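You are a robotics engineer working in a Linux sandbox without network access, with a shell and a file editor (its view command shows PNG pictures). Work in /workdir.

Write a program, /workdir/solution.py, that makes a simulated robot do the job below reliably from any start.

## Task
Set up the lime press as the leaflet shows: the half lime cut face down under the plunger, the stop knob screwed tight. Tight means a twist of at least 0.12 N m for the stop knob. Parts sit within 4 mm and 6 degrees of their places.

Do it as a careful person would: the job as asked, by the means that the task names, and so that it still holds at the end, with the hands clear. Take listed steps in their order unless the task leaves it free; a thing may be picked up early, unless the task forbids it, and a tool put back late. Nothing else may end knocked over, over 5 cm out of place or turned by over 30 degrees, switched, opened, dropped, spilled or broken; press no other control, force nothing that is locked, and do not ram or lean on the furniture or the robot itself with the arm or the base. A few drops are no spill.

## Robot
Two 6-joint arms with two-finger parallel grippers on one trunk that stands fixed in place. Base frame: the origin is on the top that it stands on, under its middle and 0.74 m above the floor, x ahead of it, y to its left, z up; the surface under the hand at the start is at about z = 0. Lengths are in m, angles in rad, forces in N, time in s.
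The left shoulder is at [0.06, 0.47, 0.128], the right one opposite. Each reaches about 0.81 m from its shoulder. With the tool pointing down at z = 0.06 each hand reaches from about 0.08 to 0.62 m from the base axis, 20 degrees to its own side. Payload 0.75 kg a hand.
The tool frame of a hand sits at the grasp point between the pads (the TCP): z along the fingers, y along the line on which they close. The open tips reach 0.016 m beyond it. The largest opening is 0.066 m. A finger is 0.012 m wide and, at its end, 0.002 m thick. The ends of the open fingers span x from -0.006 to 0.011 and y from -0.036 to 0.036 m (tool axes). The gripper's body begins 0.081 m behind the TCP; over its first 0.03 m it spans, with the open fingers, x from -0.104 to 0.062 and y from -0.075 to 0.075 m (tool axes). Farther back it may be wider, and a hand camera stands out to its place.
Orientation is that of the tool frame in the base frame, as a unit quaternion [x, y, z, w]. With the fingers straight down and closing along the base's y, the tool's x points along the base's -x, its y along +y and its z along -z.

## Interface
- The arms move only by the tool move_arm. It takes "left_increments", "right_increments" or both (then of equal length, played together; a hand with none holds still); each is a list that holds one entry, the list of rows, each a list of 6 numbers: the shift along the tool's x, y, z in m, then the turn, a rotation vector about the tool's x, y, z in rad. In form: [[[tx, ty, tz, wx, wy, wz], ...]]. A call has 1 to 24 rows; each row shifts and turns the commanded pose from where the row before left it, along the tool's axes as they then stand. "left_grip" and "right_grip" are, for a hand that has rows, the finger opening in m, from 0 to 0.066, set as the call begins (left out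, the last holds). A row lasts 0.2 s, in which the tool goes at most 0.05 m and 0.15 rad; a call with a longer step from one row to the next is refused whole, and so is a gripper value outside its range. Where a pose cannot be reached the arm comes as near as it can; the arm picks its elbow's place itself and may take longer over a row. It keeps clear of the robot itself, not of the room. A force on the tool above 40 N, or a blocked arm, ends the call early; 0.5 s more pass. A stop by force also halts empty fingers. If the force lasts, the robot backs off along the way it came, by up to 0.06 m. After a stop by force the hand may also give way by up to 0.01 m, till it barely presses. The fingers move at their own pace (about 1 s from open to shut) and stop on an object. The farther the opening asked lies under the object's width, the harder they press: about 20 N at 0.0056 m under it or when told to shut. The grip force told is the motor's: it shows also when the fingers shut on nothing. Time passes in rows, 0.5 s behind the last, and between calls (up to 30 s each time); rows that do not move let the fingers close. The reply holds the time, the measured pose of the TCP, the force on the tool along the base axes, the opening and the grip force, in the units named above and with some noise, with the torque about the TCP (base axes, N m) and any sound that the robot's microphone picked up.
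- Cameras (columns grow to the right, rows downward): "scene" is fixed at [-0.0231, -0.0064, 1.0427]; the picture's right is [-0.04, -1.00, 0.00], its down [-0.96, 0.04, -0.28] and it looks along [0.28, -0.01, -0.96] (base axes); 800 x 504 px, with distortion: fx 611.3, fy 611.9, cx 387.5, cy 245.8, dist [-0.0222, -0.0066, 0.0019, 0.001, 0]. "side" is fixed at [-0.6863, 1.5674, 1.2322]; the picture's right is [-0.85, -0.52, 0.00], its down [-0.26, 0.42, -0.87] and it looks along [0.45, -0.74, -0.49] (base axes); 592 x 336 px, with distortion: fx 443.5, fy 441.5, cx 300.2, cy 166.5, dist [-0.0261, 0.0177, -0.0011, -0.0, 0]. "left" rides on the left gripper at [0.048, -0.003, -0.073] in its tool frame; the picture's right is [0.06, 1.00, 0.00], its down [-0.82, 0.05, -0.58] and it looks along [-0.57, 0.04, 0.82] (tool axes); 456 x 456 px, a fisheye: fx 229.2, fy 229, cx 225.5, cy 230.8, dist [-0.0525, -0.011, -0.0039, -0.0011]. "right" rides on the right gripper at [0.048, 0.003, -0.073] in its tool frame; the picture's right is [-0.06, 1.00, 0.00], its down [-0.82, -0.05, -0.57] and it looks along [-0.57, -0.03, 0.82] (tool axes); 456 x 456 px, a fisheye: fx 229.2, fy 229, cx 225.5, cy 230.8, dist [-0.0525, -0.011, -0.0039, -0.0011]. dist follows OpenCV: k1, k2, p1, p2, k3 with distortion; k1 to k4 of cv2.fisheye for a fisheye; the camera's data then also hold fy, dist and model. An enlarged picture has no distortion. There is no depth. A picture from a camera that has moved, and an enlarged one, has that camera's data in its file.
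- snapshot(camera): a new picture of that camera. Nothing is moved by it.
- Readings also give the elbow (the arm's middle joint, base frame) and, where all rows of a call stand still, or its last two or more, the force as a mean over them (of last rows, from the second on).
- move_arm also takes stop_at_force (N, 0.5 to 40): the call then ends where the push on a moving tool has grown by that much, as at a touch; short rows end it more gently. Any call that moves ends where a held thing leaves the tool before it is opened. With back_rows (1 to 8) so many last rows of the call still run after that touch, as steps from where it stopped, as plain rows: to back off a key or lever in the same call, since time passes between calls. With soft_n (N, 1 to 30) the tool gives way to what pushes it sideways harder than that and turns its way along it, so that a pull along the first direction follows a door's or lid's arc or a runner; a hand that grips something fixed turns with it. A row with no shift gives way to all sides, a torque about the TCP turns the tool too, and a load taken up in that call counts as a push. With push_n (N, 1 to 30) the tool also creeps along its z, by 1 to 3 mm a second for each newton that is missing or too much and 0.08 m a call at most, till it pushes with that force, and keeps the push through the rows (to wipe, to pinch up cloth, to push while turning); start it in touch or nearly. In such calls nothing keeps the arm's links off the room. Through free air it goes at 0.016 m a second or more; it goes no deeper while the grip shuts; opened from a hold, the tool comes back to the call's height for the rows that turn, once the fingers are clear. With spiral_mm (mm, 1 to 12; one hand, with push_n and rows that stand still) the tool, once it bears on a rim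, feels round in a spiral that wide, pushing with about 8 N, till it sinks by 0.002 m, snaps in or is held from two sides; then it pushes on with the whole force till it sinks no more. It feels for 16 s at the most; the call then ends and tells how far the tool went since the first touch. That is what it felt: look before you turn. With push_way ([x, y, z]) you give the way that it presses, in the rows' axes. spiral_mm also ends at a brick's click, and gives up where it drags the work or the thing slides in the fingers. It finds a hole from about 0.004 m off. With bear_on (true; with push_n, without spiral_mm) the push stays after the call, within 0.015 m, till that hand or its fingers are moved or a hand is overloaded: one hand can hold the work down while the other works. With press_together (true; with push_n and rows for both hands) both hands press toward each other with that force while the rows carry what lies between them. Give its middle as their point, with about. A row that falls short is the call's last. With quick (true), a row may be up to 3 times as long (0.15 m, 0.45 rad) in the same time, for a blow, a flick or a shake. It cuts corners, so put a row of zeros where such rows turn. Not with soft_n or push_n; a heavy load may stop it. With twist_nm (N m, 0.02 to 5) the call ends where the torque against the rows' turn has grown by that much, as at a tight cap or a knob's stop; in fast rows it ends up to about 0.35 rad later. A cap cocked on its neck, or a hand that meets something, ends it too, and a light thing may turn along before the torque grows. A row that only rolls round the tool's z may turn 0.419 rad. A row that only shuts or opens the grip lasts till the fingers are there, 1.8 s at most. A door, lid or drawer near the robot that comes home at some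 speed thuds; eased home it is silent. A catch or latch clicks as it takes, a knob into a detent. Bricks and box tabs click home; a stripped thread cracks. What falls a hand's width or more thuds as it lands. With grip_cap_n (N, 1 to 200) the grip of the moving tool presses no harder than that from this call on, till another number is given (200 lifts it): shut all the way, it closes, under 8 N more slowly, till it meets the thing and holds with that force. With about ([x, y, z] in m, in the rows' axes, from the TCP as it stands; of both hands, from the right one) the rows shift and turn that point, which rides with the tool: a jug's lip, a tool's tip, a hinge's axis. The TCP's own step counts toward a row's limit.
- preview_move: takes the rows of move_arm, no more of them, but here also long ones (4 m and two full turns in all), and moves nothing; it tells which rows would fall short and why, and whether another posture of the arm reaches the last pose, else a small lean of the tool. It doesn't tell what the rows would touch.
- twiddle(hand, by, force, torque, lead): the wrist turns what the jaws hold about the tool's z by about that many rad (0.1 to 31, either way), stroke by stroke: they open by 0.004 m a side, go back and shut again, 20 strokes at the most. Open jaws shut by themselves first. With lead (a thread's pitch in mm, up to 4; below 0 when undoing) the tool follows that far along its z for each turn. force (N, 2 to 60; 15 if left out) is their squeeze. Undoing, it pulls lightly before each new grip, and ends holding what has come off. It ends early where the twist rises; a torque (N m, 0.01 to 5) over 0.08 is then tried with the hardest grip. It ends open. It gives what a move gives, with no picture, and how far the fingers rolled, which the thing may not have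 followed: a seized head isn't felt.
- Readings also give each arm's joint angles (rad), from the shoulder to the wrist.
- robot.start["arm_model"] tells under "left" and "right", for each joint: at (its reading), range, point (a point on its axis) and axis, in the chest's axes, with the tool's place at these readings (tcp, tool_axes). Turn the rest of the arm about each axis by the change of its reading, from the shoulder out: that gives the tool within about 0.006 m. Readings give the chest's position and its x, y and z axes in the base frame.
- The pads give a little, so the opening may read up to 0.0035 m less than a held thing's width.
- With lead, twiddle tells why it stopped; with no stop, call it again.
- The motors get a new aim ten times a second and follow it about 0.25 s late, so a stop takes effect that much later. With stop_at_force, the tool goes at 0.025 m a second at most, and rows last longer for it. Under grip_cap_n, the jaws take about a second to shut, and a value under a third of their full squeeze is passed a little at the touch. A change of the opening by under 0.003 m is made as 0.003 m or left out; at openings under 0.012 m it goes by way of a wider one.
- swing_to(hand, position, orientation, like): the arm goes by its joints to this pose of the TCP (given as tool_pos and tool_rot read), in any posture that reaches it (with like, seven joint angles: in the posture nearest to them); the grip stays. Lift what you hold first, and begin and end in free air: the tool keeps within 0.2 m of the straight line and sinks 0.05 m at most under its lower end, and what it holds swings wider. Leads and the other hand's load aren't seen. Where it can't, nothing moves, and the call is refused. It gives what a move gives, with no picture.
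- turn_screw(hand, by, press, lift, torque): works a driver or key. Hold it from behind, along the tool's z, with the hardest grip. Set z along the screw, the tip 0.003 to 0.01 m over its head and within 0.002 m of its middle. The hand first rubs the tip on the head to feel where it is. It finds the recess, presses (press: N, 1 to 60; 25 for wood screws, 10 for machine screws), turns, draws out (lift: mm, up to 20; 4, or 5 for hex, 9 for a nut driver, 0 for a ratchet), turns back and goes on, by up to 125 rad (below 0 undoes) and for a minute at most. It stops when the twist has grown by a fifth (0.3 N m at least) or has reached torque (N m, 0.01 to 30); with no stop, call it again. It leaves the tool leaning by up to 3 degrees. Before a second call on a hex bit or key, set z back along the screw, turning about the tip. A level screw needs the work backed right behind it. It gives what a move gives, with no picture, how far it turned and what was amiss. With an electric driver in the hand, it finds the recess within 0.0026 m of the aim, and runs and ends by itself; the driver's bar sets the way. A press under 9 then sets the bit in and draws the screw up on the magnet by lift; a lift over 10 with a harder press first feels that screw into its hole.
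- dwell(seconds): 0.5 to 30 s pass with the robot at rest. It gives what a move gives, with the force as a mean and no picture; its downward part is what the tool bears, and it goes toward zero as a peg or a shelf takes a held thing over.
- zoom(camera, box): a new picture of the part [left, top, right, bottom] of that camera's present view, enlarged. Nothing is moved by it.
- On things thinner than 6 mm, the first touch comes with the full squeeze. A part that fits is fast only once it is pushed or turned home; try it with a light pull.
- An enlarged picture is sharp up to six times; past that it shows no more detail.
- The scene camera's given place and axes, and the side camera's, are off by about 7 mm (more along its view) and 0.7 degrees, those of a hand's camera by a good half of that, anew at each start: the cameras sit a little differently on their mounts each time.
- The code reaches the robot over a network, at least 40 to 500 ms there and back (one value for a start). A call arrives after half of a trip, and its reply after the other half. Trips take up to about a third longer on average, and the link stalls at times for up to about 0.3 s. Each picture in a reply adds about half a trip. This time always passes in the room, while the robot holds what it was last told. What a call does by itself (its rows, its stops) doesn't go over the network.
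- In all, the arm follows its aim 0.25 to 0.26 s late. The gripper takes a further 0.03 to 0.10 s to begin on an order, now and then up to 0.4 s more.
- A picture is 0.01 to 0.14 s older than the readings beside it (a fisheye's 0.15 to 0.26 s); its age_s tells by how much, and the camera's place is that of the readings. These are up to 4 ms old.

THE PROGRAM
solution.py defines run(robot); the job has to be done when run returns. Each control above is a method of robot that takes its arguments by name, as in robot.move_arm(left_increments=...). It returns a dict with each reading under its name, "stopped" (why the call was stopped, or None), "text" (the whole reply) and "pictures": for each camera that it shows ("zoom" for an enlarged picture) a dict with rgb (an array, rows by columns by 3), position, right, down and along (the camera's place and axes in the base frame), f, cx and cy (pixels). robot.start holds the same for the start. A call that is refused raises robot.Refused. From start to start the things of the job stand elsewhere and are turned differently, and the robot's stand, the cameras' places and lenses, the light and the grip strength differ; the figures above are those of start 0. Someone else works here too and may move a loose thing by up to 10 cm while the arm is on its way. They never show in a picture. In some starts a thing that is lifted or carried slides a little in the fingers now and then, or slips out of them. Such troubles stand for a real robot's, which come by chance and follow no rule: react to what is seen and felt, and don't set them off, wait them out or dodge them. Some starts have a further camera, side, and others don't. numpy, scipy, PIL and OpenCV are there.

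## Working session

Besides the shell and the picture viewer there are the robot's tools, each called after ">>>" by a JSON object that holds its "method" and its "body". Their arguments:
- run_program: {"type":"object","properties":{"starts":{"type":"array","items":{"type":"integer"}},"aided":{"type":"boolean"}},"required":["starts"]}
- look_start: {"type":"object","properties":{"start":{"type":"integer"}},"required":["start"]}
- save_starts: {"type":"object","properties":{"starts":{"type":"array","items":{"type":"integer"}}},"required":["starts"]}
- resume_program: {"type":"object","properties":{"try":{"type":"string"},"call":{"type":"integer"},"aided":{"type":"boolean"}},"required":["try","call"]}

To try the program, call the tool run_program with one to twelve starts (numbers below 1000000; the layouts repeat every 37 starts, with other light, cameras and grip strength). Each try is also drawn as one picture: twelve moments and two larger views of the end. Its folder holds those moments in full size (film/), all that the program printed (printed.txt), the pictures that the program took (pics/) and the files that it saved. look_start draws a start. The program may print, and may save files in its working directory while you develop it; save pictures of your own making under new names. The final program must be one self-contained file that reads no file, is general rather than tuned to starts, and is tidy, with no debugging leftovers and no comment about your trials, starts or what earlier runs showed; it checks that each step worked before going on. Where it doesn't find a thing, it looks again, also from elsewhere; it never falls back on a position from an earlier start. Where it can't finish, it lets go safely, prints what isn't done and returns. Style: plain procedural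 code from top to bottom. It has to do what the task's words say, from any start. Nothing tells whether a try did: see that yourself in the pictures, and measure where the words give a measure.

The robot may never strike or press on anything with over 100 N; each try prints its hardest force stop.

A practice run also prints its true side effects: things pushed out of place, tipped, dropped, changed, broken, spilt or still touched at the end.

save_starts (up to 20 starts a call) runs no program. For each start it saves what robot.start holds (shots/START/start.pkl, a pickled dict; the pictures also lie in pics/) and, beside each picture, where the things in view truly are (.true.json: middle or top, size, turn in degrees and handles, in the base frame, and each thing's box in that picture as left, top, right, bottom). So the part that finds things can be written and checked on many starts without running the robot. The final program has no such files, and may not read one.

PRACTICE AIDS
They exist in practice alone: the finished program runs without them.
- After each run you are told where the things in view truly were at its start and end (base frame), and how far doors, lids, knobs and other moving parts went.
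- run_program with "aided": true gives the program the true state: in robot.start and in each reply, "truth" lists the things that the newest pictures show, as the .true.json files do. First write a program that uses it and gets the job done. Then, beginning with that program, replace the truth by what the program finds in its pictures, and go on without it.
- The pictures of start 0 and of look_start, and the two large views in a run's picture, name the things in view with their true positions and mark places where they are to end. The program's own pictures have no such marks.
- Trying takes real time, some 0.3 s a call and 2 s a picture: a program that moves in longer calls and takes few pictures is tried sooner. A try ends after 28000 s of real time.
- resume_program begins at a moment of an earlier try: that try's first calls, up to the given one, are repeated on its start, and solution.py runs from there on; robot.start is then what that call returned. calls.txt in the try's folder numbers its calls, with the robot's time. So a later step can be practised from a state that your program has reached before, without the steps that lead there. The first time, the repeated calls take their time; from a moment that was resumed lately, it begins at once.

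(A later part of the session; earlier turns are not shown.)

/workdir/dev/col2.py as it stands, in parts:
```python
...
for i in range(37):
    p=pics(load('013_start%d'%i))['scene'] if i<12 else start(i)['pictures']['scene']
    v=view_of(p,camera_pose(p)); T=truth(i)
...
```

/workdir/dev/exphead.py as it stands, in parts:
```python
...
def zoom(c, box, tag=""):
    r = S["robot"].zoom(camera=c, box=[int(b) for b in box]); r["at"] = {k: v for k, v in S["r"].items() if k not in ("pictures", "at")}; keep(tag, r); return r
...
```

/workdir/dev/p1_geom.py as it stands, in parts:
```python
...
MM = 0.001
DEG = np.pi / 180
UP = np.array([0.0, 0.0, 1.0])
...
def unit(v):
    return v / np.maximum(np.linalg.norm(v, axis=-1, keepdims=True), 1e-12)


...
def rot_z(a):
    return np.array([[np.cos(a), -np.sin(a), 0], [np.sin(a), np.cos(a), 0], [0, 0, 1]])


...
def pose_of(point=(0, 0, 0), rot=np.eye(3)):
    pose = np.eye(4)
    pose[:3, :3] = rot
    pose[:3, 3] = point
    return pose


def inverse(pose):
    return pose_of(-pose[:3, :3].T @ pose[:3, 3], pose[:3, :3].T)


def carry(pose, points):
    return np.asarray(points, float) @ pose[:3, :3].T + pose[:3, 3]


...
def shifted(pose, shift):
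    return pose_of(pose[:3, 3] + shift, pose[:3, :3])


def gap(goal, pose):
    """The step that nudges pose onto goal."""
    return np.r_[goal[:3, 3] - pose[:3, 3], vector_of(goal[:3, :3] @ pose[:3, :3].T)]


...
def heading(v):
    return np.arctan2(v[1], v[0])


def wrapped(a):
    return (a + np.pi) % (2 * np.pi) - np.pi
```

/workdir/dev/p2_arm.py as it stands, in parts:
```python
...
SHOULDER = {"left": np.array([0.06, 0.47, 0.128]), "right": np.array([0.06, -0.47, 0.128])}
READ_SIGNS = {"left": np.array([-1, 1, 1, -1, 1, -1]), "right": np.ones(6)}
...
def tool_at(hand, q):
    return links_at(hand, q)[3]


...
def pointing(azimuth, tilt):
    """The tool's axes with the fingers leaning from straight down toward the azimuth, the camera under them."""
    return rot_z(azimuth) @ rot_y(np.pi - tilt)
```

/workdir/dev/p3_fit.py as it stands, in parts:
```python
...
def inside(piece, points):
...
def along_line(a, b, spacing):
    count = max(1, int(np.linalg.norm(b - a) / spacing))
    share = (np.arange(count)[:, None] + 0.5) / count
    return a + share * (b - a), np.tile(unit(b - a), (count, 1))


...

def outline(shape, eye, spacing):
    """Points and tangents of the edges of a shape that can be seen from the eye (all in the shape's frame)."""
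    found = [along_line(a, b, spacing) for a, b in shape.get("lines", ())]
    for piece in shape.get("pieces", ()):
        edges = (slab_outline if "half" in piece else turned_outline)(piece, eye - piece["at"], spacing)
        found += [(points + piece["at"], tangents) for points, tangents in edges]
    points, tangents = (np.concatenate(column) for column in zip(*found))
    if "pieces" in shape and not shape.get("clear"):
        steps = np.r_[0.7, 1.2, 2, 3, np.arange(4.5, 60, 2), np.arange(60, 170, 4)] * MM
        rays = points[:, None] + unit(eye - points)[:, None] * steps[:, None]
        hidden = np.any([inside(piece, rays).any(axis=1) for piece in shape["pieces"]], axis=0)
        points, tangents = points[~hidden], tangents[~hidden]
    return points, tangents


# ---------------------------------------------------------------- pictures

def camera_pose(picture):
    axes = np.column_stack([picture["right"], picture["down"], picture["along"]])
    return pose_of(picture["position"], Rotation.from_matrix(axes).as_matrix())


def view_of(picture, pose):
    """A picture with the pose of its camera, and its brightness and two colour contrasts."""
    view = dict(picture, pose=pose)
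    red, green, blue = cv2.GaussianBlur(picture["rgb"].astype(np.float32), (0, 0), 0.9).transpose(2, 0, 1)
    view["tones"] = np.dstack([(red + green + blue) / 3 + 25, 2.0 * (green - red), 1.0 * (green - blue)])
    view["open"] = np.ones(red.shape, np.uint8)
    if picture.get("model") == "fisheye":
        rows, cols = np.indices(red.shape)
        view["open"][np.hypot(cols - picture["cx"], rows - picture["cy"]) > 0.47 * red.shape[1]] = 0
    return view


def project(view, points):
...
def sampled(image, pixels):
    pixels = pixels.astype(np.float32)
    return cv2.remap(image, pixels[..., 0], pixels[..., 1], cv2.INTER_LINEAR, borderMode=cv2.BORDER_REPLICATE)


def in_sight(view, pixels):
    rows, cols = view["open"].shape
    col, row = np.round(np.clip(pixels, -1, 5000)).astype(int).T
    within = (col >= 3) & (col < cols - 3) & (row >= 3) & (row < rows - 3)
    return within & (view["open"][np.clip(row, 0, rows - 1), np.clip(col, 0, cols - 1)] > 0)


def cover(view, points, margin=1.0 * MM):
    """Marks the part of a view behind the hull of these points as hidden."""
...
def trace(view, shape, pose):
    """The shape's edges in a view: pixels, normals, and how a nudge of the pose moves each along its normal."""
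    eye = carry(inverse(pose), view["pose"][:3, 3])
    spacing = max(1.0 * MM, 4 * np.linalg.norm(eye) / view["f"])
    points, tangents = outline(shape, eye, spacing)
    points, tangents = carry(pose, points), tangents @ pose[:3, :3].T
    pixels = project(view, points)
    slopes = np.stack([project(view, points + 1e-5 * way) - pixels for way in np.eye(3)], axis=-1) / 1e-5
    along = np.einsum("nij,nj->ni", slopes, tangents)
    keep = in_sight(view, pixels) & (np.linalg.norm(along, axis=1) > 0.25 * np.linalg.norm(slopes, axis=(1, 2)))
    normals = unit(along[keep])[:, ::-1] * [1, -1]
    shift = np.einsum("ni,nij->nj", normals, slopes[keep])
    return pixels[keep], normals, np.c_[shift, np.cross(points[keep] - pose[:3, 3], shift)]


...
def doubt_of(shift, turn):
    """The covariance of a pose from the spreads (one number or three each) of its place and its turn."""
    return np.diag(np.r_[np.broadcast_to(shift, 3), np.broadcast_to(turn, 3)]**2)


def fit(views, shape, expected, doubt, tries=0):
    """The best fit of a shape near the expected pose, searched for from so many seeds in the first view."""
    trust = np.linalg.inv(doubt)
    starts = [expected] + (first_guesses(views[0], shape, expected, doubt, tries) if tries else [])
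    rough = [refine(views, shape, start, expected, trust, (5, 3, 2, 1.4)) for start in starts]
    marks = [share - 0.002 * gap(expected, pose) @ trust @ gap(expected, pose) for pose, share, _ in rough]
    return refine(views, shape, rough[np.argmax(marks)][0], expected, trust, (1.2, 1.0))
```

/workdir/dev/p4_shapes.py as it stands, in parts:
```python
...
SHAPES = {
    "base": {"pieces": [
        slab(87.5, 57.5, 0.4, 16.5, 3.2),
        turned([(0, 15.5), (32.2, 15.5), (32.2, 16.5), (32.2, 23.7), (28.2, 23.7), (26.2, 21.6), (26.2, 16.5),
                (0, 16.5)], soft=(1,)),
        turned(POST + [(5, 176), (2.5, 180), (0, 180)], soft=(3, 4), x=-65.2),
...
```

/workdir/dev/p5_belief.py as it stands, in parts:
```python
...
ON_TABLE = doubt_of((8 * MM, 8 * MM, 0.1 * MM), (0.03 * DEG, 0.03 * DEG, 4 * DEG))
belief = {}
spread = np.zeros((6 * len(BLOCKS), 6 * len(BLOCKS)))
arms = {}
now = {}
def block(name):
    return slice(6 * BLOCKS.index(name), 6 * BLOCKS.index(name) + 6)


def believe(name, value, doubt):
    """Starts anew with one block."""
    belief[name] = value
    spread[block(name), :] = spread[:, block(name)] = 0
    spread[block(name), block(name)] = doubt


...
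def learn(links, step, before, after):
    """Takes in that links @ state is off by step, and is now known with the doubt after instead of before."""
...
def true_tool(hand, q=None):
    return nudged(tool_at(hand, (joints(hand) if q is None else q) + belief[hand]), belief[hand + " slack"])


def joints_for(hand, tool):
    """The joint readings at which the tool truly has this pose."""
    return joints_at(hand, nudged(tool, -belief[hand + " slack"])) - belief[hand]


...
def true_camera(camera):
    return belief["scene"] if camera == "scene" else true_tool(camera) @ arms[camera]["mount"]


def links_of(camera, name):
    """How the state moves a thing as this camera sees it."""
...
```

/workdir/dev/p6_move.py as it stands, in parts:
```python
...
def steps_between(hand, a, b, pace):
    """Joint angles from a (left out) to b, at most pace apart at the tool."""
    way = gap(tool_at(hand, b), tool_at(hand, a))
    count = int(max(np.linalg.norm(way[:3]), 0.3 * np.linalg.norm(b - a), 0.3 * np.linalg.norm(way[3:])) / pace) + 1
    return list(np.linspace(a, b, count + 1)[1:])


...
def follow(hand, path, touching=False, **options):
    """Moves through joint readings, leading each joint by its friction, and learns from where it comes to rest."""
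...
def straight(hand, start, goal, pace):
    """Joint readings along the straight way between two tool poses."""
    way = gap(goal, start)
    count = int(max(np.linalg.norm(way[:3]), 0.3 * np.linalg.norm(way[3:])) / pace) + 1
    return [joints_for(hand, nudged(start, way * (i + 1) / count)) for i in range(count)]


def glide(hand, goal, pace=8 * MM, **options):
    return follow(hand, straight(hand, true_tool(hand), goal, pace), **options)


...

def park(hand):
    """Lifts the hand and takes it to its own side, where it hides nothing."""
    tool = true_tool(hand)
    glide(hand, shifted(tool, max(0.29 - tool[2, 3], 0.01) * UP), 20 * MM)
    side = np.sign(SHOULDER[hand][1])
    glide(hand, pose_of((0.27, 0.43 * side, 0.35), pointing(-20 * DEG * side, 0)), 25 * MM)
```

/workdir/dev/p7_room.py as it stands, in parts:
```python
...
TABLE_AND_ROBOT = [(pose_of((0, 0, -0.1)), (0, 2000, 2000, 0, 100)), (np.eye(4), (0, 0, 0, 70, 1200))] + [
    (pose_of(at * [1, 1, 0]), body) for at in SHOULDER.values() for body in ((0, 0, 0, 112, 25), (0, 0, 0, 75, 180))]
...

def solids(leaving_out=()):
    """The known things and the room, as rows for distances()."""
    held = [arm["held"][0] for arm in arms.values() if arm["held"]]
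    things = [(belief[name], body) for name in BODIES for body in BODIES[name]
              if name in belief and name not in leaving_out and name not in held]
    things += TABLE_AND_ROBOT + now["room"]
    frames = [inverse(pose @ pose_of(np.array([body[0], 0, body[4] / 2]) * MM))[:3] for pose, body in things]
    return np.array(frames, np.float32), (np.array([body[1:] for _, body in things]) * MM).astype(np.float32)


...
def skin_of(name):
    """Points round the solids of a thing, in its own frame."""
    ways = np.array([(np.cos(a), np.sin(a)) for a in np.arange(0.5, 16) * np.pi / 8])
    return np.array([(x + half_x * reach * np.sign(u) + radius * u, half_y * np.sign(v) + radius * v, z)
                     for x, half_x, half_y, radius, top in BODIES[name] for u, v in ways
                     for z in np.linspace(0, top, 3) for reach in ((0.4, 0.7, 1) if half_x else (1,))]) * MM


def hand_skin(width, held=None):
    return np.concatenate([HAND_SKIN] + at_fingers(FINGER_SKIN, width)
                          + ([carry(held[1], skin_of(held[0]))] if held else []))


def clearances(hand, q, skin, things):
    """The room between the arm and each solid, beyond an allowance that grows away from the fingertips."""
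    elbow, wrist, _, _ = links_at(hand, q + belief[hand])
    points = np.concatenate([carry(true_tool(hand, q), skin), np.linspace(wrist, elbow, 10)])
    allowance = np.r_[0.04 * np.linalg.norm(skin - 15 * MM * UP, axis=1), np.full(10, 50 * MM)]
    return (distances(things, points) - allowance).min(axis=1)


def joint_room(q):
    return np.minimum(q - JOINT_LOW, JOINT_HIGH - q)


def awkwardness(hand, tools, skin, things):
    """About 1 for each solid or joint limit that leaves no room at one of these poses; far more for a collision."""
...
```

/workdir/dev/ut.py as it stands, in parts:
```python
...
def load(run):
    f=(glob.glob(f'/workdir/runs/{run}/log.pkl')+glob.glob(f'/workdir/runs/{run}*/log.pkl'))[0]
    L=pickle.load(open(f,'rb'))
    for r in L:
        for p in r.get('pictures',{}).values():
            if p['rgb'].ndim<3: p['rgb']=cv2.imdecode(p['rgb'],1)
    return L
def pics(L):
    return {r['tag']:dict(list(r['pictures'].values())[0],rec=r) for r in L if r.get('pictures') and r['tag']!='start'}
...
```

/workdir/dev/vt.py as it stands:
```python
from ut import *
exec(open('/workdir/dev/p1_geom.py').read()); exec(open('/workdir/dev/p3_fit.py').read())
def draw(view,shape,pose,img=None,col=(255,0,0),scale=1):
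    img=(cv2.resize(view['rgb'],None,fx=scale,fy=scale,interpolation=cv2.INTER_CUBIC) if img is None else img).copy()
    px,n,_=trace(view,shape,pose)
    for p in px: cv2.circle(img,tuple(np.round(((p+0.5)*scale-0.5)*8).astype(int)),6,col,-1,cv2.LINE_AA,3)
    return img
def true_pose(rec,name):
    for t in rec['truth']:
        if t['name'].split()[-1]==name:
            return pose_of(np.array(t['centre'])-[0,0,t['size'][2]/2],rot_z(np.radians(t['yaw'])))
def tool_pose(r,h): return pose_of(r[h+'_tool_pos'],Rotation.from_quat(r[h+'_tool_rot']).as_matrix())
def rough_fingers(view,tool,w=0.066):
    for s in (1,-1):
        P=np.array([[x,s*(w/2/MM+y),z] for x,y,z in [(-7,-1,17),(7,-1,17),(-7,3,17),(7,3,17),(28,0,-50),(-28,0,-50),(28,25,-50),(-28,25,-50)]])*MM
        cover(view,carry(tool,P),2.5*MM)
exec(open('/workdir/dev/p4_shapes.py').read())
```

```bash
cd /workdir/dev; python3 - <<'E'
s=open('p3_fit.py').read()
old=s[s.index('def outline(shape, eye, spacing):'):s.index('# ---------------------------------------------------------------- pictures')]
new='''def outline(shape, eye, spacing):
    """Points and tangents of the edges of a shape that face the eye (all in the shape's frame)."""
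    found = [along_line(a, b, spacing) for a, b in shape.get("lines", ())]
    for piece in shape.get("pieces", ()):
        edges = (slab_outline if "half" in piece else turned_outline)(piece, eye - piece["at"], spacing)
        found += [(points + piece["at"], tangents) for points, tangents in edges]
    return [np.concatenate(column) for column in zip(*found)]


def hidden(points, eye, blockers):
    """Which points lie behind one of the blockers, each a shape with its pose."""
    steps = np.r_[0.7, 1.2, 2, 3, np.arange(4.5, 60, 2), np.arange(60, 170, 4)] * MM
    rays = points[:, None] + unit(eye - points)[:, None] * steps[:, None]
    behind = np.zeros(len(points), bool)
    for shape, pose in blockers:
        local = carry(inverse(pose), rays)
        for piece in () if shape.get("clear") else shape.get("pieces", ()):
            behind |= inside(piece, local).any(axis=1)
    return behind


'''
s=s.replace(old,new)
s=s.replace('''    points, tangents = carry(pose, points), tangents @ pose[:3, :3].T
    pixels = project(view, points)
''','''    points, tangents = carry(pose, points), tangents @ pose[:3, :3].T
    shown = ~hidden(points, view["pose"][:3, 3], [(shape, pose)] + view["blockers"])
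    points, tangents = points[shown], tangents[shown]
    pixels = project(view, points)
''')
s=s.replace("view = dict(picture, pose=pose)","view = dict(picture, pose=pose, blockers=[])")
s=s.replace('''    col, row = np.round(np.clip(pixels, -1, 5000)).astype(int).T
''','''    col, row = np.moveaxis(np.round(np.clip(pixels, -1, 5000)).astype(int), -1, 0)
''')
open('p3_fit.py','w').write(s)
E
cat > p8_see.py <<'E'


# ---------------------------------------------------------------- looking

LEAST_SHARE = {"base": 0.6, "board": 0.7, "glass": 0.45, "collar": 0.5, "strainer": 0.5, "lime": 0.5, "bar": 0.5,
               "knob": 0.5}
FIT_ERROR = doubt_of(0.3 * MM, 0.25 * DEG)


def take(camera, box=None):
    """A new picture, or an enlarged part of one, as a view."""
    if box is None:
        picture = now["robot"].snapshot(camera=camera)["pictures"][camera]
    else:
        picture = now["robot"].zoom(camera=camera, box=box)["pictures"]["zoom"]
    view = dict(view_of(picture, true_camera(camera)), camera=camera)
    for finger in at_fingers(FINGER_HULL, opening(camera)) if camera in arms else ():
        cover(view, carry(true_tool(camera), finger))
    return view


def close_up(view, point, radius):
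    """An enlarged picture of so much round a point of this view."""
    rows, cols = view["open"].shape
    half = np.clip(radius * view["f"] / np.linalg.norm(point - view["pose"][:3, 3]), rows / 12, rows / 4.6)
    half = np.array([half * cols / rows, half])
    middle = np.clip(project(view, point), half + 1, [cols, rows] - half - 2)
    return take(view["camera"], [int(v) for v in np.r_[middle - half, middle + half]])


def aim(view, name):
    """Brings a view up to what is now believed, ready for fitting this thing."""
    for hand, arm in arms.items():
        if arm["held"]:
            belief[arm["held"][0]] = true_tool(hand) @ arm["held"][1]
    view["pose"] = true_camera(view["camera"])
    view["blockers"] = [(SHAPES[other], belief[other]) for other in SHAPES
                        if other in belief and other not in (name, "board") and name != "base" != other
                        and np.linalg.norm(gap(belief[other], belief[name])[:3]) < 0.17]
    if name != "base" and "base" in belief:
        view["blockers"].append(({"pieces": SHAPES["base"]["pieces"][1:]}, belief["base"]))


def look(view, name, tries=0):
    """Fits a thing where it should be in the view and, if it is there, learns from it."""
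    aim(view, name)
    links = links_of(view["camera"], name)
    before = links @ spread @ links.T
    trust = np.linalg.inv(before)
    pose, share, information = fit([view], SHAPES[name], belief[name], before, tries)
    if share < LEAST_SHARE[name]:
        return False
    damping = np.linalg.inv(np.eye(6) + (information - trust) @ FIT_ERROR)
    after = np.linalg.inv(trust + damping @ (information - trust))
    learn(links, after @ damping @ information @ gap(pose, belief[name]), before, (after + after.T) / 2)
    return True


def suppose(camera, name, pose, doubt):
    """Starts anew with a thing whose place on the table is known only as this camera sees it."""
    believe(name, pose, doubt)
    links = links_of(camera, name)
    links[:, block(name)] = 0
    tie = np.eye(len(spread))
    tie[block(name)] -= np.diag([1, 1, 0, 0, 0, 1]) @ links
    spread[:] = tie @ spread @ tie.T


# ---------------------------------------------------------------- finding things by colour

CELL = 2 * MM
GRID = np.stack(np.meshgrid(np.arange(-0.04, 0.8, CELL), np.arange(-0.76, 0.44, CELL), indexing="ij"), axis=-1)
LYING = doubt_of((6 * MM, 6 * MM, 5 * MM), (12 * DEG, 12 * DEG, 6 * DEG))


def from_above(view, height):
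    """The view laid on the level at this height: green over red, green over blue and brightness, as logarithms
    from those of the wooden top, and where it shows anything."""
    pixels = project(view, np.dstack([GRID, np.full(GRID.shape[:2], height)]))
    shown = in_sight(view, pixels)
    flat = cv2.GaussianBlur(sampled(view["rgb"], pixels).astype(np.float32), (0, 0), 1)
    red, green, blue = np.log(flat + 8).transpose(2, 0, 1)
    tones = np.array([green - red, green - blue, green])
    wood = shown & (tones[0] < np.percentile(tones[0][shown], 20) + 0.05)
    return *(tones - np.median(tones[:, wood], axis=1)[:, None, None]), shown


def footprint(pose, body, points):
    """How far points on the table lie outside an upright solid."""
    x, half_x, half_y, radius, _ = np.array(body) * MM
    offset = np.abs((points - pose[:2, 3]) @ rot_z(heading(pose[:3, 0]))[:2, :2] - [x, 0]) - [half_x, half_y]
    return np.linalg.norm(np.maximum(offset, 0), axis=-1) + np.minimum(offset.max(axis=-1), 0) - radius


def colour_match(view, name):
    """Where the view, seen from above, has the colour of this thing and shows no other known one."""
    level = {"board": 10, "base": 16, "glass": 40, "bar": 32}.get(name, 20) * MM
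    green, yellow, bright, free = from_above(view, level)
    grey = (green > 0.08) & (green < 0.27) & (yellow < -0.1)
    board, tint = np.zeros_like(free), (0.19, -0.26)
    if "board" in belief and name != "board":
        board = footprint(belief["board"], BODIES["board"][0], GRID) < 0
        tint = [np.median(tone[board & free & grey]) for tone in (green, yellow)] if (board & free & grey).any() else tint
    match = {
        "board": grey & (np.abs(bright) < 0.27),
        "base": (green > 0.25) & (yellow < 0.2),
        "lime": (green > 0.2) & (yellow > 0.25),
        "collar": (green < 0.15) & (yellow > 0.25),
        "bar": (green > 0.3) & (yellow < 0.2) | (green < -0.13),
        "knob": bright < -0.45,
        "strainer": (bright > -0.55) & (yellow < -0.1) & (green < np.where(board, tint[0] - 0.03, 0.2)),
        "glass": (bright > -0.4) & (green - yellow * tint[0] / tint[1] > 0.028) & (green < 0.36) & (yellow < 0.1),
    }[name] & free
    eye = view["pose"][:3, 3]
    others = [(belief[other], body) for other in BODIES if other in belief and other not in (name, "board")
              for body in BODIES[other]]
    for pose, body in others + now["room"]:
        for height in (pose[2, 3], pose[2, 3] + min(body[4] * MM, 0.2)):
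            match &= footprint(pose, body, eye[:2] + (GRID - eye[:2]) * (eye[2] - height) / (eye[2] - level)) > 3 * MM
    return match.astype(np.float32)


def spots(match, body):
    """The few poses on the table at which the match best fills a solid's footprint but not its surroundings."""
    reach = int((np.hypot(body[1], body[2]) + body[3] + 16) * MM / CELL)
    near = np.stack(np.indices((2 * reach + 1,) * 2), axis=-1) * CELL - reach * CELL
    turns = np.arange(0, 180, 4) * DEG if body[1] else [0]
    scores = []
    for turn in turns:
        outside = footprint(pose_of(rot=rot_z(turn)), body, near)
        core, ring = outside < 0, (outside > 4 * MM) & (outside < 15 * MM)
        scores.append(cv2.filter2D(match, -1, (core / core.sum() - 0.7 * ring / ring.sum()).astype(np.float32)))
    best, found = cv2.GaussianBlur(np.max(scores, axis=0), (0, 0), 1), []
    while len(found) < 3 and best.max() > 0.25:
        cell = np.unravel_index(np.argmax(best), best.shape)
        found.append(pose_of([*GRID[cell], 0], rot_z(turns[np.argmax([score[cell] for score in scores])])))
        best[np.linalg.norm(GRID - GRID[cell], axis=-1) < max(reach * CELL, 35 * MM)] = 0
    return found


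def pick_out(view, name):
    """Looks for a thing all over a view, by its colour and then by its edges."""
    belief.pop(name, None)
    view["pose"] = true_camera(view["camera"])
    for pose in spots(colour_match(view, name), BODIES[name][0]):
        if name in ("board", "base"):
            suppose(view["camera"], name, shifted(pose, 0 * UP), ON_TABLE)
        else:
            edge = footprint(belief["board"], BODIES["board"][0], pose[:2, 3]) if "board" in belief else 1
            suppose(view["camera"], name, shifted(pose, np.interp(edge, (-0.01, 0.03), (0.01, 0)) * UP), LYING)
        size = np.abs(skin_of(name)).max()
        near = view if name == "board" else close_up(view, pose[:3, 3] + 0.02 * UP, 0.8 * size + 0.03)
        if look(near, name, 30):
            return True
    belief.pop(name, None)
    return False


def map_room(view):
    """Takes the leaflet, and the wall where the wooden top ends on the right, as solids to keep clear of."""
    green, yellow, bright, shown = from_above(view, 0)
    paper = ((bright > 0.2) & (yellow < -0.1) & shown & (GRID[..., 0] > 0.3)).astype(np.uint8)
    paper = cv2.morphologyEx(paper, cv2.MORPH_CLOSE, np.ones((21, 21), np.uint8))
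    count, labels, stats, _ = cv2.connectedComponentsWithStats(cv2.morphologyEx(paper, cv2.MORPH_OPEN, np.ones((41, 41))))
    now["room"] = []
    if count > 1:
        sheet = GRID[labels == 1 + np.argmax(stats[1:, cv2.CC_STAT_AREA])]
        front = sheet[:, 0].min()
        right = sheet[sheet[:, 0] < front + 0.05, 1].min()
        now["room"].append((pose_of((front + 0.2, right + 0.21, 0)), (0, 200, 215, 0, 270)))
    wood = (np.abs(green) < 0.035) & (np.abs(yellow) < 0.08) & (np.abs(bright) < 0.35) & shown
    wall = GRID[0, np.argmax(wood.sum(axis=0) > 60), 1]
    now["room"].append((pose_of((0, wall - 0.5, 0)), (0, 2000, 500, 0, 1000)))
E
python3 - <<'E'
import pickle,glob
L=pickle.load(open('/workdir/runs/013_start0/log.pkl','rb')); print([ (r['tag'], list(r.keys())[:30]) for r in L][1]); print(L[1]['at'].keys())
E
ls /workdir/runs/013_start0 /workdir/runs/013_start0/pics
```

```text
('scene', ['stopped', 'text', 'taken', 'truth', 'pictures', 'at', 'tag'])
dict_keys(['stopped', 'text', 'time', 'left_tool_pos', 'left_tool_rot', 'left_force', 'left_ft_torque', 'left_gripper_width', 'left_gripper_force', 'left_joint angles', 'left_elbow', 'right_tool_pos', 'right_tool_rot', 'right_force', 'right_ft_torque', 'right_gripper_width', 'right_gripper_force', 'right_joint angles', 'right_elbow', "right joints allow a turn about the tool's z of", 'chest position', 'chest axes', 'truth', 'pictures'])
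/workdir/runs/013_start0:
calls.txt
film
film.png
log.pkl
pics
printed.txt
solution.py

/workdir/runs/013_start0/pics:
000_left.json
000_left.png
000_right.json
000_right.png
000_scene.json
000_scene.png
000_side.json
000_side.png
006_scene.json
006_scene.png
007_right.json
007_right.png
```

```bash
cd /workdir/dev; cat > off.py <<'E'
from ut import *
import time,sys
for f in sorted(glob.glob('/workdir/dev/p[0-9]*_*.py')): exec(open(f).read())
def draw(view,shape,pose,img=None,col=(255,0,0),scale=1):
    img=(cv2.resize(view['rgb'],None,fx=scale,fy=scale,interpolation=cv2.INTER_CUBIC) if img is None else img).copy()
    px,n,_=trace(view,shape,pose)
    for p in px: cv2.circle(img,tuple(np.round(((p+0.5)*scale-0.5)*8).astype(int)),6,col,-1,cv2.LINE_AA,3)
    return img
def tpose(things,name):
    for t in things:
        if t['name'].split()[-1]==name: return pose_of(np.array(t['centre'])-[0,0,t['size'][2]/2],rot_z(np.radians(t['yaw']))),t['tilt']
    return None,None
E
cat > s1.py <<'E'
from off import *
ims=[]
for i in range(12):
    L=load('013_start%d'%i); P=pics(L); p=P['scene']; belief.clear(); arms.clear(); now.update(room=[])
    believe('scene',camera_pose(p),doubt_of((5*MM,5*MM,9*MM),0.6*DEG))
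    v=dict(view_of(p,belief['scene']),camera='scene'); t0=time.time(); map_room(v)
    T=p['rec']['truth']; lf=tpose(T,'leaflet')[0]
    out='%d leaf %s wall %.2f|'%(i,(now['room'][0][0][:2,3]-[0.2,0.21]-(lf[:2,3]-[0.0965,0.21])).round(3),now['room'][1][0][1,3]+0.5-tpose(T,'board')[0][1,3])
    for n in 'board base lime collar bar knob strainer glass'.split():
        m=colour_match(v,n); S=spots(m,BODIES[n][0]); tp=tpose(T,n)[0]
        out+=' %s %s'%(n[:3],[int(np.linalg.norm(s[:2,3]-tp[:2,3])*1000) for s in S])
        if S: belief[n]=S[0]
        if n in('strainer','glass'): ims.append((m[::-1,::-1][80:,60:]*255).astype(np.uint8)[...,None].repeat(3,2))
    print(out,'%.1fs'%(time.time()-t0))
sheet(ims,6,'a',scale=0.5)
E
python3 s1.py
```

```text
Traceback (most recent call last):
  File "/workdir/dev/s1.py", line 8, in <module>
    out='%d leaf %s wall %.2f|'%(i,(now['room'][0][0][:2,3]-[0.2,0.21]-(lf[:2,3]-[0.0965,0.21])).round(3),now['room'][1][0][1,3]+0.5-tpose(T,'board')[0][1,3])
                                                                        ~~^^^^^^
TypeError: 'NoneType' object is not subscriptable
```

```bash
cd /workdir/dev; sed -i "s/lf=tpose(T,'leaflet')\[0\]/lf=tpose(T,'leaflet')[0]; lf=np.eye(4) if lf is None else lf/" s1.py; python3 s1.py
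```

```text
0 leaf [0.603 0.33 ] wall -0.36| boa [6, 456, 483] bas [9, 207] lim [8] col [8] bar [11, 309, 103] kno [3, 493, 332] str [4, 107, 365] gla [8, 610, 34] 4.9s
1 leaf [0.583 0.26 ] wall -0.41| boa [24, 529, 456] bas [24, 200] lim [23] col [21] bar [23, 156, 108] kno [19, 383, 267] str [22, 335, 602] gla [19, 557, 46] 4.4s
2 leaf [0.587 0.176] wall -0.40| boa [14, 503, 430] bas [14, 216] lim [13] col [10] bar [15, 334, 96] kno [11, 511, 436] str [10, 114, 472] gla [17, 31, 501] 4.9s
3 leaf [0.615 0.252] wall -0.35| boa [8, 444] bas [7, 279] lim [6] col [2] bar [6, 231, 97] kno [1, 363, 461] str [6, 447, 571] gla [3, 476, 448] 4.3s
4 leaf [0.555 0.18 ] wall -0.39| boa [4, 556, 503] bas [7] lim [3] col [5] bar [5, 336, 93] kno [2, 376, 391] str [2, 418, 510] gla [3, 295, 431] 4.3s
5 leaf [0.601 0.062] wall -0.33| boa [11, 462, 501] bas [9] lim [12] col [6] bar [9, 92, 92] kno [6, 452, 344] str [11, 596, 591] gla [5, 40, 105] 4.9s
6 leaf [0.575 0.326] wall -0.38| boa [3] bas [5, 248] lim [4] col [2] bar [3, 287, 94] kno [7, 432, 452] str [3, 348, 474] gla [11, 361] 4.6s
7 leaf [0.553 0.21 ] wall -0.36| boa [27, 506] bas [20, 298] lim [21] col [23] bar [23, 341, 73] kno [30, 279, 335] str [21, 211, 595] gla [47, 13, 493] 4.6s
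8 leaf [0.577 0.32 ] wall -0.36| boa [19, 511, 560] bas [19, 318] lim [17] col [16] bar [17, 272, 106] kno [20, 378, 350] str [16, 396, 356] gla [27, 337, 25] 4.6s
9 leaf [0.563 0.262] wall -0.35| boa [20] bas [19, 268] lim [22] col [21] bar [20, 239, 95] kno [22, 396, 411] str [24, 303, 496] gla [12, 289, 319] 4.7s
10 leaf [0.565 0.334] wall -0.37| boa [13, 509, 547] bas [13, 233] lim [15] col [10] bar [16, 352, 103] kno [9, 347, 316] str [11, 434, 541] gla [4, 38, 493] 4.8s
11 leaf [0.525 0.264] wall -0.38| boa [11, 574, 515] bas [10, 247] lim [12] col [10] bar [16, 275, 89] kno [7, 367, 273] str [8, 357, 377] gla [5, 385] 4.6s
```

```bash
cd /workdir/dev; python3 - <<'E'
s=open('p8_see.py').read()
old=s[s.index('def map_room(view):'):]
new='''def map_room(view):
    """Takes the wall where the wooden top ends on the right, and the leaflet, as solids to keep clear of."""
    green, yellow, bright, shown = from_above(view, 0)
    wood = (np.abs(green) < 0.035) & (np.abs(yellow) < 0.08) & (np.abs(bright) < 0.35) & shown
    wall = GRID[0, np.argmax(wood.sum(axis=0) > 60), 1]
    now["room"] = [(pose_of((0, wall - 0.5, 0)), (0, 2000, 500, 0, 1000))]
    paper = (bright > 0.2) & (yellow < -0.1) & shown & (GRID[..., 0] > 0.3) & (GRID[..., 1] > wall + 0.05)
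    paper = cv2.morphologyEx(paper.astype(np.uint8), cv2.MORPH_CLOSE, np.ones((5, 5)))
    count, labels, stats, _ = cv2.connectedComponentsWithStats(cv2.morphologyEx(paper, cv2.MORPH_OPEN, np.ones((7, 7))))
    if count > 1 and stats[1:, cv2.CC_STAT_AREA].max() * CELL**2 > 0.01:
        sheet = GRID[labels == 1 + np.argmax(stats[1:, cv2.CC_STAT_AREA])]
        front = sheet[:, 0].min()
        right = sheet[sheet[:, 0] < front + 0.05, 1].min()
        now["room"].append((pose_of((front + 0.2, right + 0.21, 0)), (0, 200, 215, 0, 270)))
'''
s=s.replace(old,new); open('p8_see.py','w').write(s)
s=open('s1.py').read()
s=s.replace("(now['room'][0][0][:2,3]-[0.2,0.21]-(lf[:2,3]-[0.0965,0.21])).round(3),now['room'][1][0]","(now['room'][1][0][:2,3]-[0.2,0.21]).round(3),now['room'][0][0]")
open('s1.py','w').write(s)
E
python3 s1.py | cut -c1-40
```

```text
0 leaf [ 0.506 -0.05 ] wall -0.36| boa [
1 leaf [ 0.482 -0.116] wall -0.41| boa [
2 leaf [ 0.49 -0.2 ] wall -0.40| boa [14
3 leaf [ 0.518 -0.128] wall -0.35| boa [
4 leaf [ 0.456 -0.204] wall -0.39| boa [
5 leaf [ 0.504 -0.148] wall -0.33| boa [
6 leaf [ 0.474 -0.054] wall -0.38| boa [
7 leaf [ 0.454 -0.17 ] wall -0.36| boa [
8 leaf [ 0.478 -0.056] wall -0.36| boa [
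9 leaf [ 0.464 -0.114] wall -0.35| boa [
10 leaf [ 0.464 -0.044] wall -0.37| boa 
11 leaf [ 0.414 -0.112] wall -0.38| boa 
```

View /workdir/pics/a.png

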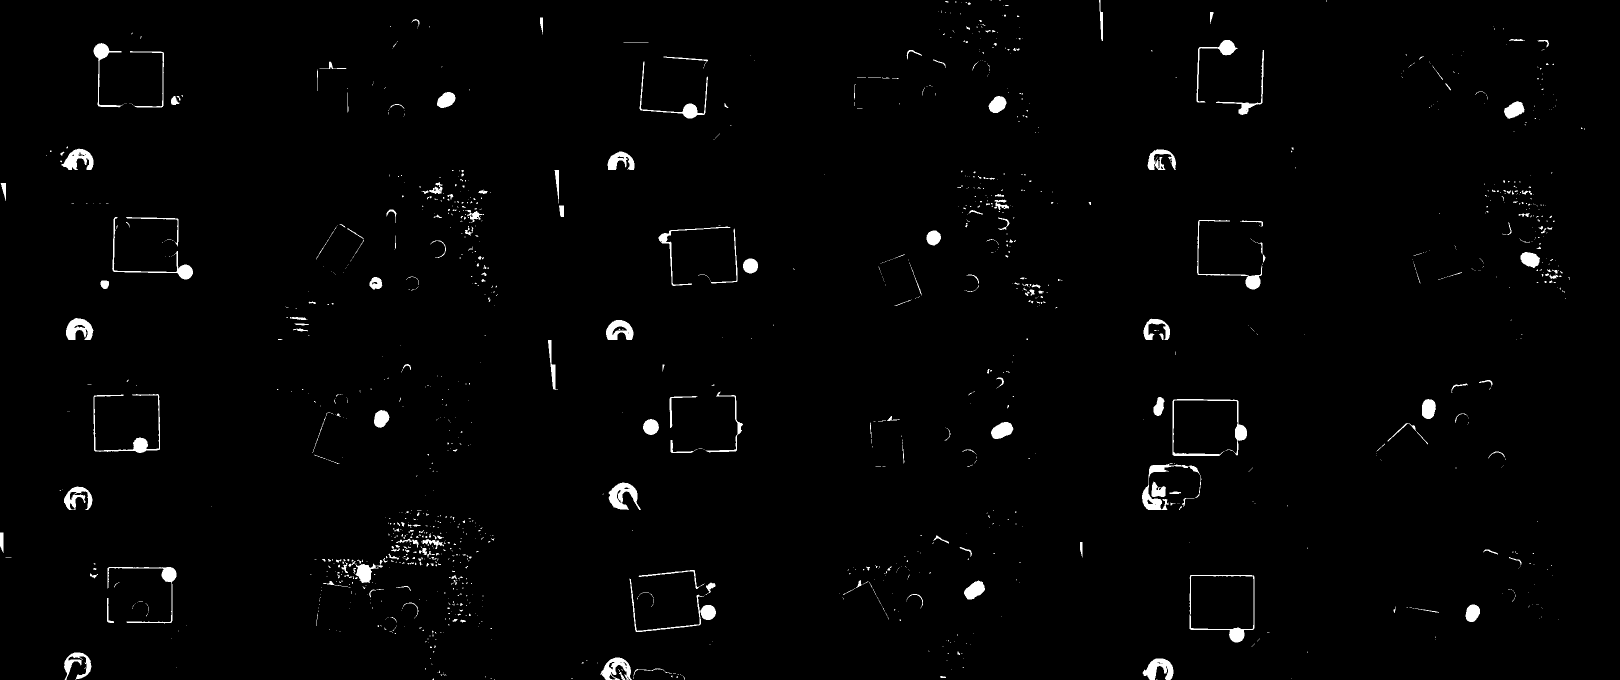

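```bash
cd /workdir/dev; python3 - <<'E'
s=open('p8_see.py').read()
s=s.replace('''        tint = [np.median(tone[board & free & grey]) for tone in (green, yellow)] if (board & free & grey).any() else tint
''','''        if (board & free & grey).any():
            tint = [np.median(tone[board & free & grey]) for tone in (green, yellow)]
    glassy = cv2.GaussianBlur(np.clip(green - yellow * tint[0] / tint[1], -0.03, 0.08), (0, 0), 1.5)
    glassy -= np.clip(cv2.blur(np.minimum(glassy, 0.03), (61, 61)), 0, None)
''')
s=s.replace("(green - yellow * tint[0] / tint[1] > 0.028)","(glassy > 0.022)")
s=s.replace("for pose, body in others + now[\"room\"]:","for pose, body in others + now[\"room\"] + TABLE_AND_ROBOT[1:]:")
s=s.replace('{"board": 10, "base": 16, "glass": 40, "bar": 32}','{"board": 10, "base": 16, "glass": 35, "bar": 32}')
s=s.replace("body[3] + 16) * MM / CELL)","body[3] + 25) * MM / CELL)").replace("(outside > 4 * MM) & (outside < 15 * MM)","(outside > 10 * MM) & (outside < 24 * MM)")
s=s.replace("cv2.GaussianBlur(np.max(scores, axis=0), (0, 0), 1), []","cv2.GaussianBlur(np.max(scores, axis=0), (0, 0), 2), []")
s=s.replace("suppose(view[\"camera\"], name, shifted(pose, 0 * UP), ON_TABLE)","suppose(view[\"camera\"], name, pose, ON_TABLE)")
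open('p8_see.py','w').write(s)
E
python3 s1.py | cut -c35-
```

```text
 boa [4, 458, 505] bas [9] lim [8] col [8] bar [9, 112] kno [387, 494, 3] str [4, 315, 366] gla [2] 6.5s
 boa [28, 467, 532] bas [26] lim [23] col [21] bar [21, 118, 89] kno [378, 471, 17] str [22, 841, 603] gla [19] 5.4s
oa [10, 465, 549] bas [14] lim [13] col [9] bar [13, 107] kno [11, 513, 441] str [10, 472, 288] gla [12] 6.1s
 boa [8, 448, 804] bas [7] lim [6] col [2] bar [5, 107, 97] kno [462, 2, 326] str [6, 963, 569] gla [2] 5.5s
 boa [2, 505, 565] bas [7] lim [3] col [5] bar [5, 105, 99] kno [479, 2, 388] str [2, 475, 497] gla [3] 5.4s
 boa [11, 466, 513] bas [9] lim [12] col [6] bar [8, 105, 100] kno [450, 6, 338] str [11, 592, 599] gla [7] 5.8s
 boa [2] bas [5] lim [4] col [2] bar [3, 104] kno [7, 431] str [3, 698] gla [9] 5.4s
 boa [29, 914, 501] bas [20] lim [21] col [23] bar [23, 81, 122] kno [30, 373, 363] str [21, 593, 486] gla [46, 12] 5.5s
 boa [19, 515, 560] bas [19] lim [18] col [16] bar [17, 116, 89] kno [20, 250, 245] str [16, 358, 906] gla [21] 5.6s
 boa [20] bas [19] lim [21] col [21] bar [22, 105, 103] kno [403, 22, 404] str [24, 880, 904] gla [22] 5.8s
| boa [13, 510, 558] bas [13] lim [15] col [10] bar [15, 112, 92] kno [524, 347, 9] str [13, 541, 570] gla [4, 47] 5.5s
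| boa [11, 573, 515] bas [10] lim [12] col [10] bar [16, 99, 107] kno [7, 365, 490] str [8, 904, 605] gla [5] 5.5s
```

```bash
cd /workdir/dev; python3 - <<'E'
s=open('p8_see.py').read()
s=s.replace('''    match = {
''','''    _, labels, stats, _ = cv2.connectedComponentsWithStats((bright < -0.45).astype(np.uint8))
    match = {
''')
s=s.replace('"knob": bright < -0.45,','"knob": (labels > 0) & (stats[labels, cv2.CC_STAT_AREA] * CELL**2 < 0.002),')
open('p8_see.py','w').write(s)
E
python3 s1.py | grep -o 'kno [^]]*]' | tr '\n' ' '
cat > p9_travel.py <<'E'


# ---------------------------------------------------------------- getting about

def anchor(hand):
    """Gives the arm its command outright, so that later rows start from a known pose."""
    q = arms[hand]["command"]
    tool = tool_at(hand, q)
    try:
        now["reading"] = now["robot"].swing_to(
            hand=hand, position=tool[:3, 3].tolist(), orientation=Rotation.from_matrix(tool[:3, :3]).as_quat().tolist(),
            like=np.insert(q * READ_SIGNS[hand], 2, 0).tolist())
    except now["robot"].Refused:
        pass


def ways_out(hand, tool, skin, things):
    """Short straight ways up and back from a pose, as joint readings, each with the room it lacks."""
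    first = joints_for(hand, tool)
    least = np.minimum(clearances(hand, first, skin, things) - 1.5 * MM, 2 * MM)
    back, found = -unit(tool[:3, 2] * [1, 1, 0] - 0.1 * tool[:3, 0] * [1, 1, 0]), [([first], 0.0)]
    for rise, retreat in [(r, b) for r in (0.02, 0.06, 0.11, 0.17) for b in (0, 0.05, 0.11)]:
        path = [first] + straight(hand, tool, shifted(tool, rise * UP + retreat * back), 12 * MM)
        if joint_room(np.array(path[1:])).min() > min(0, joint_room(first).min() - 0.02):
            found.append((path, max(np.max(least - clearances(hand, q, skin, things)) for q in path)))
    return found


def route(hand, goal):
    """Joint readings that lead to the goal: out of the present place, well above the things, and in again."""
    skin, things = hand_skin(opening(hand), arms[hand]["held"]), solids()
    raised = solids(also=[(np.eye(4), (0, 2000, 2000, 0, 62))])
    choices = []
    for out, out_lack in ways_out(hand, true_tool(hand), skin, things):
        for back, back_lack in ways_out(hand, goal, skin, things):
            across = steps_between(hand, out[-1], back[-1], 18 * MM)
            length = 12 * MM * (len(out) + len(back)) + 18 * MM * len(across)
            choices.append((length + 100 * max(out_lack, back_lack, 0), out, across, back))
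    best = None
    for cost, out, across, back in sorted(choices, key=lambda choice: choice[0]):
        if best and cost >= best[0]:
            break
        near = len(across) < 5
        room = min(clearances(hand, q, skin, things if near else raised).min() for q in [out[-1]] + across)
        cost += 100 * max((4 if near else 14) * MM - room, 0)
        if not best or cost < best[0]:
            best = cost, out[1:] + across + back[::-1][1:]
    return best[1]


def travel(hand, goal):
    return follow(hand, route(hand, goal))


def park(hand):
    """Takes the hand to its own side, where it hides nothing."""
    side = np.sign(SHOULDER[hand][1])
    goal = pose_of((0.3, 0.43 * side, 0.38), pointing(-15 * DEG * side, 12 * DEG))
    if "base" in belief:
        travel(hand, goal)
    else:
        tool = true_tool(hand)
        glide(hand, shifted(tool, max(0.29 - tool[2, 3], 0.01) * UP), 20 * MM)
        glide(hand, goal, 25 * MM)
    anchor(hand)


def lookout(hand, point, distance, skip=0):
    """A comfortable pose from which the hand's camera sees a point from this far; skip gives other sides."""
    skin, things = hand_skin(opening(hand), arms[hand]["held"]), solids()
    choices = []
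    for turn in np.arange(-150, 151, 30) * DEG:
        for tilt in np.array([-15, 0, 15, 30]) * DEG:
            rot = pointing(heading(point - SHOULDER[hand]) + turn, tilt)
            sight = rot @ unit(np.array([-0.3, 0, 0.95]))
            tool = pose_of(point - distance * sight - rot @ arms[hand]["mount"][:3, 3], rot)
            cost = awkwardness(hand, [tool, shifted(tool, -0.02 * UP)], skin, things)
            choices.append((cost + 0.3 * abs(wrapped(turn - 1.1 * skip * (-1)**skip)) + abs(tilt - 10 * DEG), tool))
    return min(choices, key=lambda choice: choice[0])[1]
E
python3 - <<'E'
s=open('/workdir/dev/p6_move.py').read()
s=s[:s.index('\n\ndef park(hand):')]
open('/workdir/dev/p6_move.py','w').write(s)
s=open('/workdir/dev/p7_room.py').read()
s=s.replace('def solids(leaving_out=()):','def solids(leaving_out=(), also=()):').replace('things += TABLE_AND_ROBOT + now["room"]','things += TABLE_AND_ROBOT + now["room"] + list(also)')
open('/workdir/dev/p7_room.py','w').write(s)
E
cd /workdir/dev; for f in p?_*.py; do mv $f p0${f:1}; done; ls p*; sed -i 's/p1_geom/p01_geom/; s/p3_fit/p03_fit/; s/p4_shapes/p04_shapes/' vt.py; tail -5 p06_move.py; cat exphead.py | head -50
```

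```text
kno [3] kno [17, 368] kno [11, 310] kno [2, 364, 357] kno [2, 171, 511] kno [6, 128] kno [7] kno [30, 390] kno [20, 140, 747] kno [22, 98] kno [9, 159] kno [7] p01_geom.py
p02_arm.py
p03_fit.py
p04_shapes.py
p05_belief.py
p06_move.py
p07_room.py
p08_see.py
p09_travel.py
plan0.py
    return False


def set_fingers(hand, width, force=200):
    send(hand, [arms[hand]["command"]] * 6, grip_cap_n=force, **{hand + "_grip": float(np.clip(width, 0, 0.066))})
import numpy as np, cv2, pickle, time
from scipy.spatial.transform import Rotation as Rot
np.set_printoptions(precision=4, suppress=True, linewidth=200)
LOG = []
S = {}
def keep(tag, r):
    r = dict(r); r["tag"] = tag
    r["pictures"] = {c: dict(p, rgb=cv2.imencode(".png", p["rgb"])[1]) for c, p in r.get("pictures", {}).items()}
    LOG.append(r)
def dump():
    pickle.dump(LOG, open("log.pkl", "wb"))
def pose(r, h):
    return np.array(r[h + "_tool_pos"]), Rot.from_quat(r[h + "_tool_rot"]).as_matrix()
def grip_rot(az, tilt):
    return (Rot.from_euler("z", az, degrees=True) * Rot.from_euler("y", 180 - tilt, degrees=True)).as_matrix()
def begin(robot):
    S["robot"] = robot
    S["r"] = robot.start
    for h in ("left", "right"):
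        S[h] = pose(robot.start, h)
    keep("start", robot.start)
SH = {"left": np.array([0.06, 0.47, 0.128]), "right": np.array([0.06, -0.47, 0.128])}
def ry(a): return np.array([[np.cos(a), 0, np.sin(a)], [0, 1, 0], [-np.sin(a), 0, np.cos(a)]])
def rz(a): return np.array([[np.cos(a), -np.sin(a), 0], [np.sin(a), np.cos(a), 0], [0, 0, 1]])
def fk(h, q):
    A = rz(q[0]) @ ry(q[1]); B = A @ ry(q[2]); R = B @ rz(q[3]) @ ry(q[4]) @ rz(q[5])
    return SH[h] + A @ [0.0595, 0, 0.3] + 0.3 * B[:, 2] + 0.1998 * R[:, 2], R
def ik(h, p, R):
    d = p - 0.1998 * R[:, 2] - SH[h]
    L1, L2, D = np.hypot(0.0595, 0.3), 0.3, np.linalg.norm(d)
    assert D < L1 + L2, ("reach", p, D)
    off = np.arctan2(0.0595, 0.3)
    q0 = np.arctan2(d[1], d[0])
    q1 = np.arctan2(np.hypot(d[0], d[1]), d[2]) - np.arccos((L1**2 + D**2 - L2**2) / (2 * L1 * D)) - off
    q2 = np.pi - np.arccos((L1**2 + L2**2 - D**2) / (2 * L1 * L2)) + off
    M = (rz(q0) @ ry(q1 + q2)).T @ R
    return np.array([q0, q1, q2, np.arctan2(M[1, 2], M[0, 2]), np.arccos(M[2, 2]), np.arctan2(M[2, 1], -M[2, 0])])
def play(h, poses, rest=1, tag="", **kw):
    p0, R0 = S[h]
    rows = []
    for p, R in poses:
        rows.append([*map(float, R0.T @ (p - p0)), *map(float, Rot.from_matrix(R0.T @ R).as_rotvec())])
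        p0, R0 = p, R
    rows += [[0.0] * 6] * rest
    for i in range(0, len(rows), 24):
        r = S["robot"].move_arm(**{h + "_increments": [rows[i:i + 24]]}, **kw)
    S[h] = (p0, R0)
    S["r"] = r
    q, Q = pose(r, h)
    e = Rot.from_matrix(Q @ R0.T).as_rotvec(degrees=True)
```

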